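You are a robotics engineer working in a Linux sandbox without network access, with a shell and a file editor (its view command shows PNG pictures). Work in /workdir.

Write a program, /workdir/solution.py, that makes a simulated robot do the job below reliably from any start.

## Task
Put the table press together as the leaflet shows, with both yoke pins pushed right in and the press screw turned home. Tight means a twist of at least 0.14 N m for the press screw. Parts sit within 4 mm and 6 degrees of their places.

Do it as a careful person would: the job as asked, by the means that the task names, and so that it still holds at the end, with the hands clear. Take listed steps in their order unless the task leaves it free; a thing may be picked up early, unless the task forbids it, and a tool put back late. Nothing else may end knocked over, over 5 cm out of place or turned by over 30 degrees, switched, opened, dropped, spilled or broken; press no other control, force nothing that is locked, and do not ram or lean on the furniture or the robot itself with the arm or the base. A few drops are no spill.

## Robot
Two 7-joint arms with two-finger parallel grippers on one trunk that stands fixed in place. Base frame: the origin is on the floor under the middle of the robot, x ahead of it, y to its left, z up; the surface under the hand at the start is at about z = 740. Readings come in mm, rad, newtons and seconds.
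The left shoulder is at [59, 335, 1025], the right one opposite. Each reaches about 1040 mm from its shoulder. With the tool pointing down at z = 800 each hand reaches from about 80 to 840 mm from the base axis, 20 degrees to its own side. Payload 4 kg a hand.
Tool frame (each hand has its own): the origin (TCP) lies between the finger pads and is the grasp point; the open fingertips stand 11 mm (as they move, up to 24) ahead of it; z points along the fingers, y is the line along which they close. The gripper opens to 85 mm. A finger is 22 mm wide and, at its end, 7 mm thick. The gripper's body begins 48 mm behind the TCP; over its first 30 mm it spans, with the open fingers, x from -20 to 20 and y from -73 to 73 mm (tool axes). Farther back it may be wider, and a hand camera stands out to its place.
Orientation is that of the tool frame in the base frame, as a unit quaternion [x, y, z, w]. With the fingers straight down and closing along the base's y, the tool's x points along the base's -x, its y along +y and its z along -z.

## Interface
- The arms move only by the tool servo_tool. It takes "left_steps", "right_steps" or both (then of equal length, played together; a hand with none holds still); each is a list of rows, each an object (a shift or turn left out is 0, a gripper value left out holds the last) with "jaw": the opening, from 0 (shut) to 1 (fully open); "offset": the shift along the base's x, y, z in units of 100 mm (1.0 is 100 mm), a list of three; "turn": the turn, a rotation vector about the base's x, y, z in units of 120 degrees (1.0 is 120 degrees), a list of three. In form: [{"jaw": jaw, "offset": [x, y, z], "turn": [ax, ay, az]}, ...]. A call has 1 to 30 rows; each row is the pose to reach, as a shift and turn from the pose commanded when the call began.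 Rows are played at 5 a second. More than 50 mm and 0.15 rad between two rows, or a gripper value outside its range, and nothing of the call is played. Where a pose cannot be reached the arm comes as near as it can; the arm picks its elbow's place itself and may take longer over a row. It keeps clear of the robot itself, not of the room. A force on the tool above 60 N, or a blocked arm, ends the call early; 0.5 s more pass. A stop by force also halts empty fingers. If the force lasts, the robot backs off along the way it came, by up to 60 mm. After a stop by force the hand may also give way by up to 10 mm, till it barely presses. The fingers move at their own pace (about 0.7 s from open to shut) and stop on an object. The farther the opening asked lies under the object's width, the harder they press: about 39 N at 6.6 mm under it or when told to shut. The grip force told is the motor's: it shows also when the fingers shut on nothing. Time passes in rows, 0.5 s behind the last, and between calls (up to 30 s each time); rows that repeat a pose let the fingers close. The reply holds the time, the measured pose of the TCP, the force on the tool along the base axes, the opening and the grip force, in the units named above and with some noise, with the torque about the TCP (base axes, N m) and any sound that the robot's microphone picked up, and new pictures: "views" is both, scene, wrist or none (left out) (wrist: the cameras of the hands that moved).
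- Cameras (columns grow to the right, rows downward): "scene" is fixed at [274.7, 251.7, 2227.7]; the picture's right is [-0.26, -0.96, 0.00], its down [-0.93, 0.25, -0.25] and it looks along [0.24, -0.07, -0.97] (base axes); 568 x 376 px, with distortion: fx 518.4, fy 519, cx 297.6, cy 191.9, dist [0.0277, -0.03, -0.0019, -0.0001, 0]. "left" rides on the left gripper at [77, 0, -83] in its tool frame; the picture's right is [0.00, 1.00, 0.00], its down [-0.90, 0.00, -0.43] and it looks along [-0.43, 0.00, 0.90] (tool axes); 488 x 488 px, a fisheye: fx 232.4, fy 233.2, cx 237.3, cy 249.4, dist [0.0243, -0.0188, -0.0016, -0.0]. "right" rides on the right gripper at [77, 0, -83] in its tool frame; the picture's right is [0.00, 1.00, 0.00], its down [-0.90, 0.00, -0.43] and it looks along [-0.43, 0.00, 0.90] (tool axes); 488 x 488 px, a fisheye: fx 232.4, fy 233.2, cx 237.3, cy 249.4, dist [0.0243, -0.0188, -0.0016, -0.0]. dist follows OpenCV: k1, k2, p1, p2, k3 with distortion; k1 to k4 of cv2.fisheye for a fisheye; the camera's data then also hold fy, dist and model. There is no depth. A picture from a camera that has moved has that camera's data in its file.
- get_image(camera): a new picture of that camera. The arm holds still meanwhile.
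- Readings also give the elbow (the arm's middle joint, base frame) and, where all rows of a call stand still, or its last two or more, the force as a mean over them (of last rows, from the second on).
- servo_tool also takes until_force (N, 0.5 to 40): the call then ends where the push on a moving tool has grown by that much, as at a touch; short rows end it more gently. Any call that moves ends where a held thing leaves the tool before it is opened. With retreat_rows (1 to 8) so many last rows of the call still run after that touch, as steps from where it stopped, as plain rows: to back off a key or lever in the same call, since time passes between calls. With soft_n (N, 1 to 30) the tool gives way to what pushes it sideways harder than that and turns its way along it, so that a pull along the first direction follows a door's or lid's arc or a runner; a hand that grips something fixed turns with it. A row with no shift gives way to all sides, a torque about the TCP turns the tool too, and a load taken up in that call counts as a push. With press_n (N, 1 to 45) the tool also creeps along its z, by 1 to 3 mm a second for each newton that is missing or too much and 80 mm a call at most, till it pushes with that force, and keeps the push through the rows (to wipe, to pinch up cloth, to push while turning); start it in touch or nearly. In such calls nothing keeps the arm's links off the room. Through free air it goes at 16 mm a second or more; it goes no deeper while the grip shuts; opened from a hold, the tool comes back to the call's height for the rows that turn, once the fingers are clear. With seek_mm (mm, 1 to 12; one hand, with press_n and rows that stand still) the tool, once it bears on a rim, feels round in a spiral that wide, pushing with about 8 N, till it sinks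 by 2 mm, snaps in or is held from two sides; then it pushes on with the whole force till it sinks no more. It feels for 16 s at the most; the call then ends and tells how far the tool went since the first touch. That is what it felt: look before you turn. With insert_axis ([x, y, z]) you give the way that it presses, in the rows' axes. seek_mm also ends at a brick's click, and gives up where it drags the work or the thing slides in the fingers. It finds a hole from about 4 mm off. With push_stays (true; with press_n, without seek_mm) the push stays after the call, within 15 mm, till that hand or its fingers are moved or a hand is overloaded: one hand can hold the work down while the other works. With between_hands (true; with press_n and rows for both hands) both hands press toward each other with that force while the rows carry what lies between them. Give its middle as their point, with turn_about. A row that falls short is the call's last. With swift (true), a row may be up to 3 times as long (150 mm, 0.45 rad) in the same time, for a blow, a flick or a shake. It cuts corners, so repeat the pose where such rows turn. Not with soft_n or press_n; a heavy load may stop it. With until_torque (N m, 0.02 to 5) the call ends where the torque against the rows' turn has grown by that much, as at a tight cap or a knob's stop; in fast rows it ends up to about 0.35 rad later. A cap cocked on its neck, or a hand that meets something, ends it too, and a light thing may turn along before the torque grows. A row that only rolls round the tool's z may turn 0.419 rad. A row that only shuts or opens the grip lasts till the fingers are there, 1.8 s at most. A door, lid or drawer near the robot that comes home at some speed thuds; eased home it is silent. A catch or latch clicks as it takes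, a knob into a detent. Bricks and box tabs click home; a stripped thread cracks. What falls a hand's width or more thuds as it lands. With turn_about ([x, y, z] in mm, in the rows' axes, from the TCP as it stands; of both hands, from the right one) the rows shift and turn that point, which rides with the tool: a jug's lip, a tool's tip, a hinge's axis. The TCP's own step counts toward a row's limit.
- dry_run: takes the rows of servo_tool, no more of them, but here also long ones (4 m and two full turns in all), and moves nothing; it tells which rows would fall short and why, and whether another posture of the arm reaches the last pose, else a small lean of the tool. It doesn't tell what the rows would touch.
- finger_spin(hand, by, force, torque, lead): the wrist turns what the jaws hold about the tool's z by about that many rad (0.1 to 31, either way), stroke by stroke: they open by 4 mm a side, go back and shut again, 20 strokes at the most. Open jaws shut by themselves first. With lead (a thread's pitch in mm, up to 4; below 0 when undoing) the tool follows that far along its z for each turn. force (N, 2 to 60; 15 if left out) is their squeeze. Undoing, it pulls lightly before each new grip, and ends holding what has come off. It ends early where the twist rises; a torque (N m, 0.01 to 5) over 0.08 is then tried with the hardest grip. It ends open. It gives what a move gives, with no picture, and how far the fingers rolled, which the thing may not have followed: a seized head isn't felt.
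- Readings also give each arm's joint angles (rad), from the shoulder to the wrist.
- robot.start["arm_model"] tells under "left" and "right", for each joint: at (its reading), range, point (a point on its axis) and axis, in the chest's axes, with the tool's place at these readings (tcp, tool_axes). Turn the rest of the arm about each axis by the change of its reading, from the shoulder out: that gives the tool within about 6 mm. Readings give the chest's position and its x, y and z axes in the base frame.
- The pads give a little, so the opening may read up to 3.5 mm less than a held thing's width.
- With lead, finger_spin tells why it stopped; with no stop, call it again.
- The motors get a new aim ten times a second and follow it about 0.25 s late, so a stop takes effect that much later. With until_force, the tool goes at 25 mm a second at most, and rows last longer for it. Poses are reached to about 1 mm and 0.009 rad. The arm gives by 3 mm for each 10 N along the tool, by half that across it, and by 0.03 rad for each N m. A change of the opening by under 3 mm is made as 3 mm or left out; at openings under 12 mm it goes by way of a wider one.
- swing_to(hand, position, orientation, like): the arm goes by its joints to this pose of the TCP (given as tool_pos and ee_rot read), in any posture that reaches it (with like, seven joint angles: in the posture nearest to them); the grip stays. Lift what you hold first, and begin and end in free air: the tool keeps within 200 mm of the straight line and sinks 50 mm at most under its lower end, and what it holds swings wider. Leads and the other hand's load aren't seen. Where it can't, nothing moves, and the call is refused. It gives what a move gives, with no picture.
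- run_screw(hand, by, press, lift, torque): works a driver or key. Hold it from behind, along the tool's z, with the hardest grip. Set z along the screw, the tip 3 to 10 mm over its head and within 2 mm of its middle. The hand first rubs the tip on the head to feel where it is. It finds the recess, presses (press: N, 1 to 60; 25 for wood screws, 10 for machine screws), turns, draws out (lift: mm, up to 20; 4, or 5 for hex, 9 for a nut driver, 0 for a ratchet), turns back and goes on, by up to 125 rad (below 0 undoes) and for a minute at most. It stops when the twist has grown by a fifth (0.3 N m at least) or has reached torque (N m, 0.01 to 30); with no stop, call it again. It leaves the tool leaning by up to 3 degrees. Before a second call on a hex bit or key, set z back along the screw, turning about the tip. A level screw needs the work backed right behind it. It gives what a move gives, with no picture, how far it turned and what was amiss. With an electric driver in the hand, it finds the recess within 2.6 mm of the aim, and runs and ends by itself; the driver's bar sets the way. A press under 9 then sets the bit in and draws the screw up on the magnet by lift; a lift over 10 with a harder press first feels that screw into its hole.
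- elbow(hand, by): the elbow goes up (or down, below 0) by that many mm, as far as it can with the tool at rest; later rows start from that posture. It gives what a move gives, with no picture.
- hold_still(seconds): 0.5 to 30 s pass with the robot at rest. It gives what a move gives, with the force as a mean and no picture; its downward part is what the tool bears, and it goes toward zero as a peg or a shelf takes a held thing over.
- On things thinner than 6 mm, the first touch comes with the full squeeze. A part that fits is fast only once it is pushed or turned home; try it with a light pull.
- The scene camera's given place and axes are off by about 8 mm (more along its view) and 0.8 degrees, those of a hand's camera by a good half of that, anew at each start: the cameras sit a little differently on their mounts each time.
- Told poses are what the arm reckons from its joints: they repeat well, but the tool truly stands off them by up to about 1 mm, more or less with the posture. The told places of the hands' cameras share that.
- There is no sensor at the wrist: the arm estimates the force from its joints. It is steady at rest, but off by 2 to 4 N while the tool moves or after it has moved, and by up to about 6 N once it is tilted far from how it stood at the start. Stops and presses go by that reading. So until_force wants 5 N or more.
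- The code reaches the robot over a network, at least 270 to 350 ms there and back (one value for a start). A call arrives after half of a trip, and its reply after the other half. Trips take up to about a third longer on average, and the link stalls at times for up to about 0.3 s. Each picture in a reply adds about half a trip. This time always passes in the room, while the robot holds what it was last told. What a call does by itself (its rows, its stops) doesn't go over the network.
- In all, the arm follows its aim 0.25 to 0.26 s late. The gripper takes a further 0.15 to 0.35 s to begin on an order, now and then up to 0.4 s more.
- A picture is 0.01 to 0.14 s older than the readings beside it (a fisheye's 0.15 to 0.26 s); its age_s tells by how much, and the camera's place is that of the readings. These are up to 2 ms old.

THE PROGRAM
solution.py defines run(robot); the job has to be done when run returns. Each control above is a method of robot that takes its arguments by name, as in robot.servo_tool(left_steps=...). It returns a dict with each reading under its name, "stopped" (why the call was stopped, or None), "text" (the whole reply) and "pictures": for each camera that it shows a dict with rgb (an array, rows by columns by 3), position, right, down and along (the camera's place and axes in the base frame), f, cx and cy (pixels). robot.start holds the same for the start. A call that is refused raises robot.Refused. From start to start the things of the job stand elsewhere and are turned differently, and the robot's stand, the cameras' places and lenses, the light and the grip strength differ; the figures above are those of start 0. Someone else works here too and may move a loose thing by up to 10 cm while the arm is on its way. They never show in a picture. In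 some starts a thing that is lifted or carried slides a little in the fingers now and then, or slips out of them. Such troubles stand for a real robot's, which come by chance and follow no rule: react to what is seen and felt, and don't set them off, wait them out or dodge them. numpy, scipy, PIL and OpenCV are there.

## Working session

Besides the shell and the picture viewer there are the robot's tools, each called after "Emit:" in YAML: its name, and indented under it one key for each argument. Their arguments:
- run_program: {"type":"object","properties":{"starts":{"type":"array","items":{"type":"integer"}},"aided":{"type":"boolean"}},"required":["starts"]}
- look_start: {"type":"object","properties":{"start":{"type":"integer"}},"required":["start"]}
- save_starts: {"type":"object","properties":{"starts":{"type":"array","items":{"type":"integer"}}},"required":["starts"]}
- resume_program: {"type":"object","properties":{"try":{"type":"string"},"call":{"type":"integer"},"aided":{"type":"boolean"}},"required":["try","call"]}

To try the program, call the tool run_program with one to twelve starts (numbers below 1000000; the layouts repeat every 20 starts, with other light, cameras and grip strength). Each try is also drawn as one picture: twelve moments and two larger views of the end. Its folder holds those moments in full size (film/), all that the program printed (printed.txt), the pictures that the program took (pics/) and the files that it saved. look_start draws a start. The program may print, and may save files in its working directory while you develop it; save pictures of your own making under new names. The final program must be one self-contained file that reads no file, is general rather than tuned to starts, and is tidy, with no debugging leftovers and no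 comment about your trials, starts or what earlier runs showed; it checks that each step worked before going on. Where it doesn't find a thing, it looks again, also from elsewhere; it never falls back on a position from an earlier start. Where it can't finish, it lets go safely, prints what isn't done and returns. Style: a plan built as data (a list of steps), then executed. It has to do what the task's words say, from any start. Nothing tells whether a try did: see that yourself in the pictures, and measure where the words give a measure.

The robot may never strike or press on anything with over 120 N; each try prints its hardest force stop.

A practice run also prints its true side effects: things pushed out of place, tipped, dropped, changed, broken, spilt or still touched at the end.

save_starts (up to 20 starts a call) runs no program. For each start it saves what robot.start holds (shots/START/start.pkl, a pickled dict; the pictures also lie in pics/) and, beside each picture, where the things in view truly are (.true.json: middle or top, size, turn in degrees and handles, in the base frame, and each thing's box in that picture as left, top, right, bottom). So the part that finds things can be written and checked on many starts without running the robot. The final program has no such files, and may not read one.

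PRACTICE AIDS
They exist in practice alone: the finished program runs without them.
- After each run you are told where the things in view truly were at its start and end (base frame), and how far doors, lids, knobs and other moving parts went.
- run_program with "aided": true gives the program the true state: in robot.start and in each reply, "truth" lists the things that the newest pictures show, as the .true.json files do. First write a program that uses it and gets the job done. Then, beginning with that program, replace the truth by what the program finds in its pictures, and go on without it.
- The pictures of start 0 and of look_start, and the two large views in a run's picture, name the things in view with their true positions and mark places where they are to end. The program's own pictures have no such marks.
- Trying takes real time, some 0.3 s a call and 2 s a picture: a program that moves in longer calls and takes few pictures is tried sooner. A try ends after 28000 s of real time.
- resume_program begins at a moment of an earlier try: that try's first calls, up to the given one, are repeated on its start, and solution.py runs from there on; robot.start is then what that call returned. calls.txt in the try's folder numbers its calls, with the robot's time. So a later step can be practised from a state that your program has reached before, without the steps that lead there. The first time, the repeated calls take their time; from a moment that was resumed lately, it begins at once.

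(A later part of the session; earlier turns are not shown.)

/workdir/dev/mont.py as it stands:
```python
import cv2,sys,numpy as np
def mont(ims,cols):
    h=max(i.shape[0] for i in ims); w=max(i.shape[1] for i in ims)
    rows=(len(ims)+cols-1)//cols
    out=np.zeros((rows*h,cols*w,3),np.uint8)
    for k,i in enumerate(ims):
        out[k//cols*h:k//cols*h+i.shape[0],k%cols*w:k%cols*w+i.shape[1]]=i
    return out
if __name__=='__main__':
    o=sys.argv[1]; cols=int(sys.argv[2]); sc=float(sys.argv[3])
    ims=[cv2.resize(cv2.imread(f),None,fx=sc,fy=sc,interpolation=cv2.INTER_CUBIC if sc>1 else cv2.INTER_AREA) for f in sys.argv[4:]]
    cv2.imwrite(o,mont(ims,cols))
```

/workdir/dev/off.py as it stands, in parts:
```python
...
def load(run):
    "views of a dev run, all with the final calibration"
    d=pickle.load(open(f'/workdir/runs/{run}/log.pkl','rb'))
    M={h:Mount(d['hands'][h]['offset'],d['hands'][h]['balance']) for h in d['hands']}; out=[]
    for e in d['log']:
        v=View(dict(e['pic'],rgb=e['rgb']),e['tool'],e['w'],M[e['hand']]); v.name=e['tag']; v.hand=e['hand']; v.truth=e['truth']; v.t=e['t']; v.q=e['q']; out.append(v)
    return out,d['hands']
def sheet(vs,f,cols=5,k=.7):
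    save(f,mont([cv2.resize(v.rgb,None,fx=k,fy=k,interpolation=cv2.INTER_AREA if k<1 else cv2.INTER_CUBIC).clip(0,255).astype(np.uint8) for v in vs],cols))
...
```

```bash
cd /workdir; grep -h "JOB pin" runs/022_*/trace.txt | cut -c1-150; cat src/50_base.py | head -50; sed -n '/STEP push pin 1/,$p' runs/022_start64/trace.txt | cut -c1-150 | grep -v "^     pin" | head -60
```

```text
JOB pin left cost 61 12 w 16.0 take [ 447. -133.  782.] yaw 9 lean [0. 0.] put [453.  97. 809.] yaw -0 lean [ 0. 20.]
JOB pin left cost 61 12 w 16.0 take [ 447. -133.  782.] yaw 8 lean [0. 0.] put [453.  97. 809.] yaw -0 lean [ 0. 20.]
JOB pin left cost 61 12 w 16.0 take [ 448. -133.  782.] yaw 10 lean [0. 0.] put [453.  97. 809.] yaw -0 lean [ 0. 20.]
JOB pin left cost 61 12 w 16.0 take [ 448. -134.  782.] yaw 7 lean [0. 0.] put [453.  97. 809.] yaw -0 lean [ 0. 20.]
JOB pin left cost 96 12 w 16.0 take [441. -91. 782.] yaw 9 lean [0. 0.] put [454. 345. 809.] yaw -0 lean [ -0. -20.]
JOB pin left cost 78 12 w 16.0 take [ 383. -235.  782.] yaw -10 lean [0. 0.] put [456. 199. 807.] yaw -0 lean [ -0. -30.]
JOB pin left cost 58 12 w 16.0 take [ 377. -279.  782.] yaw -10 lean [0. 0.] put [455. -54. 809.] yaw -0 lean [ 0. 20.]
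JOB pin right cost 56 12 w 16.0 take [450. -85. 782.] yaw -20 lean [0. 0.] put [455.  97. 809.] yaw -0 lean [ 0. 20.]
JOB pin left cost 102 12 w 16.0 take [ 434. -126.  782.] yaw -19 lean [0. 0.] put [455. 345. 809.] yaw -1 lean [ -0. -20.]
JOB pin left cost 128 6 w 16.0 take [381.  97. 768.] yaw -38 lean [-0. -0.] put [455. 344. 806.] yaw -1 lean [ -0. -20.]
JOB pin right cost 56 12 w 16.0 take [ 500. -178.  782.] yaw -29 lean [0. 0.] put [556.  46. 809.] yaw -0 lean [ 0. 20.]
JOB pin left cost 104 12 w 16.0 take [ 520. -140.  782.] yaw -26 lean [0. 0.] put [556. 295. 809.] yaw -0 lean [ -0. -20.]
JOB pin right cost 63 12 w 16.0 take [ 446. -252.  782.] yaw -23 lean [0. 0.] put [ 506. -104.  809.] yaw -0 lean [ 0. 20.]
JOB pin left cost 73 14 w 16.0 take [ 428. -291.  782.] yaw -23 lean [ 5. -2.] put [503. 145. 809.] yaw 1 lean [  5. -20.]
JOB pin right cost 59 15 w 16.0 take [ 350. -216.  782.] yaw -23 lean [  5. -13.] put [401. 194. 809.] yaw 2 lean [ 10. -20.]
JOB pin left cost 57 12 w 16.0 take [ 333. -262.  782.] yaw -25 lean [0. 0.] put [405. -55. 809.] yaw -0 lean [ 0. 20.]
JOB pin left cost 76 12 w 16.0 take [ 325. -174.  782.] yaw 8 lean [0. 0.] put [405. 244. 809.] yaw 0 lean [  0. -20.]
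JOB pin left cost 60 12 w 16.0 take [ 325. -219.  782.] yaw 11 lean [0. 0.] put [405.  -8. 807.] yaw 0 lean [-0. 30.]
JOB pin left cost 62 14 w 16.0 take [ 535. -224.  782.] yaw -10 lean [  3. -11.] put [552. -55. 809.] yaw -1 lean [ 5. 20.]
JOB pin left cost 103 16 w 16.0 take [ 522. -271.  782.] yaw -9 lean [15. -2.] put [548. 198. 806.] yaw 4 lean [ 16. -29.]
JOB pin right cost 54 12 w 16.0 take [320. -87. 782.] yaw 3 lean [0. 0.] put [356.  45. 809.] yaw 0 lean [-0. 20.]
JOB pin left cost 92 12 w 16.0 take [ 323. -131.  782.] yaw 6 lean [0. 0.] put [356. 302. 805.] yaw -1 lean [ -0. -40.]
JOB pin right cost 89 12 w 16.0 take [ 549. -275.  782.] yaw -1 lean [0. 0.] put [554. -55. 809.] yaw -0 lean [ 0. 20.]
JOB pin left cost 84 9 w 16.0 take [ 549. -227.  781.] yaw -2 lean [ -0. -10.] put [555. 193. 808.] yaw 0 lean [  0. -20.]
JOB pin left cost 117 12 w 16.0 take [ 504. -221.  782.] yaw 32 lean [ 5. -9.] put [506. 245. 809.] yaw -0 lean [ -0. -20.]
JOB pin left cost 117 12 w 16.0 take [ 505. -224.  782.] yaw 32 lean [ 5. -9.] put [506. 245. 809.] yaw -0 lean [ -0. -20.]
JOB pin left cost 62 12 w 16.0 take [ 484. -191.  782.] yaw 31 lean [0. 0.] put [506.  -8. 807.] yaw -0 lean [ 0. 30.]


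# ---------------------------------------------------------------- the press base

FLOOR_TOP = TABLE + 66.6        # the slotted floor of the press
SOCKET_TOP = TABLE + 61.6
SOCKET_Y = 116.0
SOCKET_HALF = (12.6, 16.6)
SLOT_RADIUS = 64.0
WORK_AREA = ((220.0, 960.0), (-560.0, 800.0))


def floor_outline():
    """Slots, grooves and socket mouths. The base's frame lies on its floor, x away from the spout."""
    slot = [straight_edge((69.9, -13.4, 0), (69.9, 13.4, 0), X, trim=2.5),
            round_edge(57.8, 0, np.linspace(-10, 10, 5)), round_edge(74.3, 0, np.linspace(-10, 10, 3))]
    for s in (1, -1):
        slot += [straight_edge((58, s * 13.4, 0), (69.9, s * 13.4, 0), s * Y, 3.0, 2.5),
                 straight_edge((12, s * 2.05, 0), (54, s * 2.05, 0), s * Y, 10.0, 5.0)]
    mouth = rectangle_edges(6.6, 10.6, SOCKET_TOP - FLOOR_TOP, inward=1.0, spacing=3.0)
    return np.vstack([moved(turn(Z, 30 * k), np.vstack(slot)) for k in range(12)] +
                     [moved(shift(y=s * SOCKET_Y), mouth) for s in (1, -1)])


FLOOR_OUTLINE = floor_outline()
PAN_RADIUS, PAN_UNDERSIDE, BELOW_FLOOR = 92.0, -38.0, TABLE - FLOOR_TOP
BASE_SOLIDS = [cylinder(HERE, PAN_RADIUS, PAN_UNDERSIDE, -7), cylinder(HERE, 77, PAN_UNDERSIDE, 0),
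               cylinder(HERE, 50, BELOW_FLOOR, 0), box(shift(x=-100), 16, 12, PAN_UNDERSIDE - 6, -9),
               box(HERE, 50, 140, BELOW_FLOOR, BELOW_FLOOR + 9),
               *[box(shift(y=side * SOCKET_Y), *SOCKET_HALF, BELOW_FLOOR, SOCKET_TOP - FLOOR_TOP) for side in (1, -1)]]


def spot_base(views):
    """The rough middle of the round red floor."""
    grid = level_grid(*WORK_AREA, FLOOR_TOP, 3.0)
    along, across = stencil_axes(130, 3.0, 0)
    radius = np.hypot(along, across)
    disc = [(0, contrast_stencil(radius < 78, (radius > 105) & (radius < 130) & (np.abs(across) < 90)))]
    charts = [view.chart(grid) for view in views]
    score, point, _ = max((best_match(redness(rgb) * seen, grid, disc) for rgb, seen in charts), key=lambda m: m[0])
    return point if score > 0.4 else None


def match_floor(view, near):
    """The base's pose in one picture, by the pattern of its slots."""
    grid = grid_around(near, 125, FLOOR_TOP, 1.0)
    rgb, seen = view.chart(grid)
    stencils = []
    for yaw in range(-14, 16, 2):
        along, across = stencil_axes(75, 1.0, yaw)
STEP push pin 1 right in 896 call 373
JOB pin left cost 61 12 w 16.0 take [ 447. -133.  782.] yaw 9 lean [0. 0.] put [453.  97. 809.] yaw -0 lean [ 0. 20.]
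  pre #64 0.77 70 [ 0.  -1.1 -1.1] [-0.2  0.   0. ]
  at [-0.15  0.03  1.22] [0.1 0.5 0.2]
  found pin [ 469. -130.  758.] [0.99 0.14 0.  ]
  found pin [462. -87. 758.] [0.99 0.12 0.  ]
TROUBLE push pin 1 right in the fingers missed the pin: they stood 0.0 mm apart
STEP push pin 1 right in 948 call 391
JOB pin left cost 61 12 w 16.0 take [ 447. -133.  782.] yaw 8 lean [0. 0.] put [453.  97. 809.] yaw -0 lean [ 0. 20.]
  pre #69 0.73 66 [ 0.   0.4 -0.9] [-0.8  0.   0. ]
  at [ 0.08  0.67 -0.08] [ 0.8  0.1 -0.7]
   STOP servo_tool stopped in row 2 (left hand): the held thing left the tool; the commanded pose is now the measured one
  found pin [ 469. -129.  758.] [0.98 0.18 0.  ]
  found pin [462. -87. 758.] [0.99 0.14 0.  ]
TROUBLE push pin 1 right in the fingers missed the pin: they stood 0.0 mm apart
STEP push pin 1 right in 1004 call 410
JOB pin left cost 61 12 w 16.0 take [ 448. -133.  782.] yaw 10 lean [0. 0.] put [453.  97. 809.] yaw -0 lean [ 0. 20.]
  pre #74 0.76 69 [ 0.   1.2 -1.4] [-4.  0.  0.]
  at [ 0.27 -0.02  0.62] [ 0.4 -0.9  1. ]
  found pin [ 470. -132.  758.] [0.99 0.12 0.  ]
  found pin [463. -88. 758.] [0.99 0.15 0.  ]
TROUBLE push pin 1 right in the fingers missed the pin: they stood 0.0 mm apart
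STEP push pin 1 right in 1060 call 429
JOB pin left cost 61 12 w 16.0 take [ 448. -134.  782.] yaw 7 lean [0. 0.] put [453.  97. 809.] yaw -0 lean [ 0. 20.]
  pre #79 0.53 48 [ 0.   0.  -1.3] [-1.  0.  0.]
  at [ 0.07 -0.35  0.62] [ 0.3 -0.7  1. ]
  hover [ 0.   0.  -0.4] 40.9 15.2 [ 0.32  0.89 -0.78  1.7   0.83  1.24  1.7 ]
  held #80 0.64 36 [-2.1  0.   2.4] [-0.1 -1.9  0. ]
  peck [0. 0.] 2.0
  peck [-0.65 -1.13] 9.7 then 33.9/32.0 [-4.7  2.8  1.9] [-0.72  1.05  1.83]
  press -1.0 [-6.8 -0.2  1.7]
STEP push pin 2 right in 1121 call 453
JOB pin left cost 96 12 w 16.0 take [441. -91. 782.] yaw 9 lean [0. 0.] put [454. 345. 809.] yaw -0 lean [ -0. -20.]
  pre #81 0.74 67 [ 0.   0.2 -1.6] [-3.6  0.   0. ]
  at [ 0.3  -0.   -0.18] [ 0.6 -0.8  0.6]
  hover [ 1.6 -2.2  0.5] 41.0 14.8 [-1.08  0.98 -1.2   2.09  0.81  0.8   2.59]
  held #82 0.68 38 [-1.4 -0.3  2.7] [ 0.1 -1.5  0.1]
   STOP servo_tool stopped in row 8 (left hand): the held thing left the tool; the commanded pose is now the measured one
TROUBLE push pin 2 right in the pin slipped out of the left hand
SLIP pin [415. 346. 810.] yaw -0 lean [  1. -20.] from [457.53 -88.4  758.  ]
STEP push pin 2 right in 1151 call 466
     stray pin 0.80/271 [420. 302. 751.] 0.71/212 [421. 301. 747.] 0.71/212 [421. 301. 747.]
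     stray pin 0.73/214 [421. 301. 746.] 0.73/214 [421. 301. 746.] 0.72/222 [421. 301. 747.]
  stray found pin [421. 301. 746.] [0.6 0.8 0. ]
TROUBLE push pin 2 right in no hand can bring the pin to its place
STEP push pin 2 right in 1202 call 483
TROUBLE push pin 2 right in no hand can bring the pin to its place
STEP push pin 2 right in 1202 call 483
TROUBLE push pin 2 right in no hand can bring the pin to its place
STEP push pin 2 right in 1202 call 483
TROUBLE push pin 2 right in no hand can bring the pin to its place
STEP push pin 2 right in 1202 call 483
TROUBLE push pin 2 right in no hand can bring the pin to its place
STEP push pin 2 right in 1202 call 483
TROUBLE push pin 2 right in no hand can bring the pin to its place
END real 1361 cpu 117
```

```bash
cd /workdir; sed -n '/STEP stand stave 11/,$p' runs/022_start71/trace.txt | cut -c1-170 | head -40; for s in 64 66 73; do grep -B8 -A3 -m1 "not where it was" runs/022_start$s/trace.txt | cut -c1-170; done; grep -h "  pre #" runs/022_*/trace.txt | awk '{print $3}' | sort -n | head -40 | tr '\n' ' '
```

```text
STEP stand stave 11 in a slot 535 call 234
JOB stave right cost 26 0 w 11.0 take [ 415. -397.  844.] yaw 180 lean [-0.  0.] put [425. 169. 883.] yaw -90 lean [ 0. -0.]
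  pre #37 0.00 0 [0. 0. 0.] [0. 0. 0.]
     stray stave 0.24/22 [ 564. -281.  914.] 0.23/20 [ 574. -285.  900.] 0.20/22 [ 569. -286.  895.]
     stray stave 0.26/43 [ 566. -285.  898.] 0.26/43 [ 566. -287.  911.] 0.22/37 [ 569. -287.  911.]
TROUBLE stand stave 11 in a slot the stave is not where it was
STEP stand stave 11 in a slot 595 call 253
JOB stave right cost 28 0 w 11.0 take [373. -35. 844.] yaw -88 lean [ 0. -0.] put [425. 169. 883.] yaw -90 lean [ 0. -0.]
  pre #46 0.83 38 [0.4 0.2 0. ] [0.  0.  0.4]
  at [ 0.28 -0.48  0.4 ] [ 0.3 -0.2  0.9]
  hover [-0.8  0.  -1.6] 42.6 10.9 [ 0.7   0.9  -0.75  0.78  0.56  1.61  0.38]
  held #47 0.43 9 [-0.5 -0.1 -0.1] [-0.1  0.2  0. ]
  base #47 0.92 142 [-0.1 -0.1  0.1] [ 0.  -0.   0.1]
  peck [0. 0.] 8.6 then 21.7/21.6 [ 0.6 -0.9  4. ] [-0.43  0.15 -0.1 ]
  press -0.8 [-0.5 -0.9  5.5]
STEP stand stave 12 in a slot 644 call 273
     rack 0.2 0.20 [455. 118.]
     rack 0.36 0.00 0.40 [622. 750.]
     rack 0.21 0.24 0.19 [564. 223.]
  found stave [517. 750. 846.] [0. 0. 1.]
JOB stave left cost 31 0 w 11.0 take [517. 750. 844.] yaw 90 lean [0. 0.] put [457. 115. 883.] yaw 150 lean [-0.  0.]
  pre #52 0.00 0 [0. 0. 0.] [0. 0. 0.]
     rack 0.09 0.10 [628. 690.]
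     rack 0.11 0.11 [513. 593.]
     stray stave 0.02/1 [392. 602. 938.] 0.02/1 [391. 598. 929.] 0.02/1 [392. 602. 935.]
TROUBLE stand stave 12 in a slot the stave is not where it was
STEP stand stave 12 in a slot 692 call 292
     rack 0.15 0.15 [456. 118.]
     rack 0.21 0.31 0.34 [564. 224.]
     rack 0.5 0.50 [450. 334.]
  found stave [393. 362. 846.] [0. 0. 1.]
JOB stave left cost 25 0 w 11.0 take [393. 362. 844.] yaw 64 lean [0. 0.] put [457. 115. 883.] yaw 150 lean [-0.  0.]
  pre #61 0.28 13 [-2.7 -1.4  0. ] [0.  0.  0.2]
     rack 0.16 0.17 0.20 0.09 [564. 198.]
     rack 0.18 0.13 0.19 0.23 [420. 258.]
     rack 0.28 0.11 0.46 [475. 428.]
  found stave [393. 363. 846.] [0. 0. 1.]
TROUBLE stand stave 12 in a slot the stave is not where it was
STEP stand stave 12 in a slot 744 call 311
JOB stave left cost 25 0 w 11.0 take [393. 363. 844.] yaw 129 lean [-0.  0.] put [457. 115. 883.] yaw 150 lean [-0.  0.]
  peck [0. 0.] 1.1
  peck [-0.7  -1.21] 7.6 then 21.6/21.6 [ 2.8 -1.8  8.5] [-0.73  0.85 -0.03]
  press -1.2 [ 0.   0.3 10.4]
STEP stand stave 12 in a slot 581 call 254
JOB stave right cost 26 0 w 11.0 take [ 416. -347.  844.] yaw 179 lean [-0.  0.] put [434. 189. 883.] yaw 120 lean [-0.  0.]
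  pre #39 0.00 0 [0. 0. 0.] [0. 0. 0.]
     stray stave 0.55/39 [ 521. -219.  865.] 0.58/24 [ 537. -202.  859.] 0.39/20 [ 538. -206.  868.]
     stray stave 0.23/36 [ 519. -235.  893.] 0.21/35 [ 513. -231.  880.] 0.22/33 [ 515. -233.  889.]
TROUBLE stand stave 12 in a slot the stave is not where it was
STEP stand stave 12 in a slot 644 call 274
     rack 0.23 0.30 0.32 [553. 153.]
     rack 0.23 0.26 0.32 [385. 162.]
  held #42 0.53 57 [-1.  -0.4  0.2] [-0.3 -0.5 -0. ]
  peck [0. 0.] 7.6 then 14.0/16.0 [-0.6  1.1 10. ] [-0.57 -1.36  2.86]
  press -1.5 [-0.2  0.4  7. ]
  press -1.4 [-2.9 -0.2  8.5]
STEP put the pressing plate inside 716 call 309
JOB pressing plate left cost 27 0 w 23.0 take [662. 258. 831.] yaw -165 lean [-0. -0.] put [489. 220. 898.] yaw 104 lean [-0.  0.]
  pre #43 0.09 11 [-1.9  1.4  0. ] [0. 0. 0.]
  found pressing plate [719. 340. 740.] [0. 0. 1.]
TROUBLE put the pressing plate inside the pressing plate is not where it was
STEP put the pressing plate inside 746 call 319
JOB pressing plate left cost 28 0 w 23.0 take [719. 340. 831.] yaw -165 lean [-0. -0.] put [489. 220. 898.] yaw 104 lean [-0.  0.]
  pre #48 0.51 62 [-3.5  0.1  0. ] [ 0.  0. -0.]
  held #42 0.58 59 [-0.5 -0.2  0.7] [-0.3 -2.  -0. ]
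  peck [0. 0.] 8.1 then 12.7/16.0 [-2.   1.8  0.2] [-0.48 -0.78  3.42]
  press -0.7 [-1.6  2.1  9.2]
  press -0.7 [-1.8  2.6  8.1]
STEP put the pressing plate inside 679 call 299
JOB pressing plate left cost 24 0 w 23.0 take [477. 512. 831.] yaw 105 lean [-0.  0.] put [390. 170. 898.] yaw 104 lean [-0.  0.]
  pre #43 0.03 4 [-0.8  3.1  0. ] [ 0.  0. -0.]
  found pressing plate [556. 471. 740.] [0. 0. 1.]
TROUBLE put the pressing plate inside the pressing plate is not where it was
STEP put the pressing plate inside 704 call 309
JOB pressing plate left cost 25 0 w 23.0 take [556. 471. 831.] yaw -165 lean [-0. -0.] put [390. 170. 898.] yaw 104 lean [-0.  0.]
  pre #48 0.55 66 [0.3 0.6 0. ] [ 0.  0. -0.]
0.00 0.00 0.00 0.03 0.09 0.28 0.28 0.30 0.30 0.33 0.35 0.37 0.40 0.41 0.42 0.45 0.46 0.51 0.51 0.52 0.53 0.54 0.54 0.54 0.55 0.55 0.56 0.58 0.58 0.58 0.58 0.58 0.59 0.59 0.59 0.59 0.59 0.59 0.60 0.60 
```

```bash
cd /workdir; for s in 71 64; do sed -n '1,/STEP stand stave 1 /p' runs/022_start$s/trace.txt | grep "rack\|found stave" | cut -c1-120; done; cat > /tmp/a.py <<'E'
import sys; sys.path.insert(0,'/workdir/dev')
from off import *
vs,H=load('022_start71')
print([(i,v.name,v.hand) for i,v in enumerate(vs[:18])])
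sheet(vs[9:17],'v/a.png',4,1)
E
OMP_NUM_THREADS=1 python3 /tmp/a.py
```

```text
     rack 0.82 0.87 0.87 0.85 0.70 0.66 0.91 [478. -32.]
     rack 0.86 0.87 0.87 [646. -27.]
     rack 0.45 0.45 [ 416. -292.]
  found stave [583. -29. 846.] [0. 0. 1.]
  found stave [541. -30. 846.] [0. 0. 1.]
  found stave [499. -31. 846.] [0. 0. 1.]
  found stave [457. -33. 846.] [0. 0. 1.]
  found stave [415. -34. 846.] [0. 0. 1.]
  found stave [373. -35. 846.] [0. 0. 1.]
  found stave [ 415. -397.  846.] [0. 0. 1.]
     rack 0.5 0.51 0.55 0.51 0.61 0.57 0.73 [496. 366.]
     rack 0.55 0.56 0.61 [664. 365.]
     rack 0.35 0.35 [417. 647.]
  found stave [600. 368. 846.] [0. 0. 1.]
  found stave [560. 369. 846.] [0. 0. 1.]
  found stave [517. 367. 846.] [0. 0. 1.]
  found stave [476. 366. 846.] [0. 0. 1.]
  found stave [433. 365. 846.] [0. 0. 1.]
     rack 0.77 0.83 0.82 0.82 0.68 0.71 0.83 [483.   7.]
     rack 0.79 0.81 0.81 [647.  39.]
     rack 0.5 0.53 [ 418. -242.]
  found stave [586.  27. 846.] [0. 0. 1.]
  found stave [545.  18. 846.] [0. 0. 1.]
  found stave [503.  11. 846.] [0. 0. 1.]
  found stave [462.   3. 846.] [0. 0. 1.]
  found stave [421.  -4. 846.] [0. 0. 1.]
  found stave [379. -12. 846.] [0. 0. 1.]
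  found stave [ 416. -347.  846.] [0. 0. 1.]
     rack 0.78 0.83 0.72 0.74 0.82 0.75 0.73 [540. 410.]
     rack 0.78 0.84 0.72 [707. 396.]
     rack 0.75 0.77 0.76 [372. 422.]
  found stave [644. 402. 846.] [0. 0. 1.]
  found stave [603. 405. 846.] [0. 0. 1.]
  found stave [561. 408. 846.] [0. 0. 1.]
  found stave [519. 411. 846.] [0. 0. 1.]
  found stave [477. 415. 846.] [0. 0. 1.]
[(0, 'start', 'left'), (1, 'start', 'left'), (2, 'start', 'left'), (3, 'start', 'left'), (4, 'start', 'left'), (5, 'start', 'right'), (6, 'start', 'right'), (7, 'start', 'right'), (8, 'start', 'right'), (9, 'start', 'right'), (10, 'start', 'right'), (11, 'start', 'right'), (12, 'start', 'right'), (13, 'start', 'left'), (14, 'start', 'left'), (15, 'start', 'left'), (16, 'start', 'left'), (17, 'pre stave', 'left')]
```

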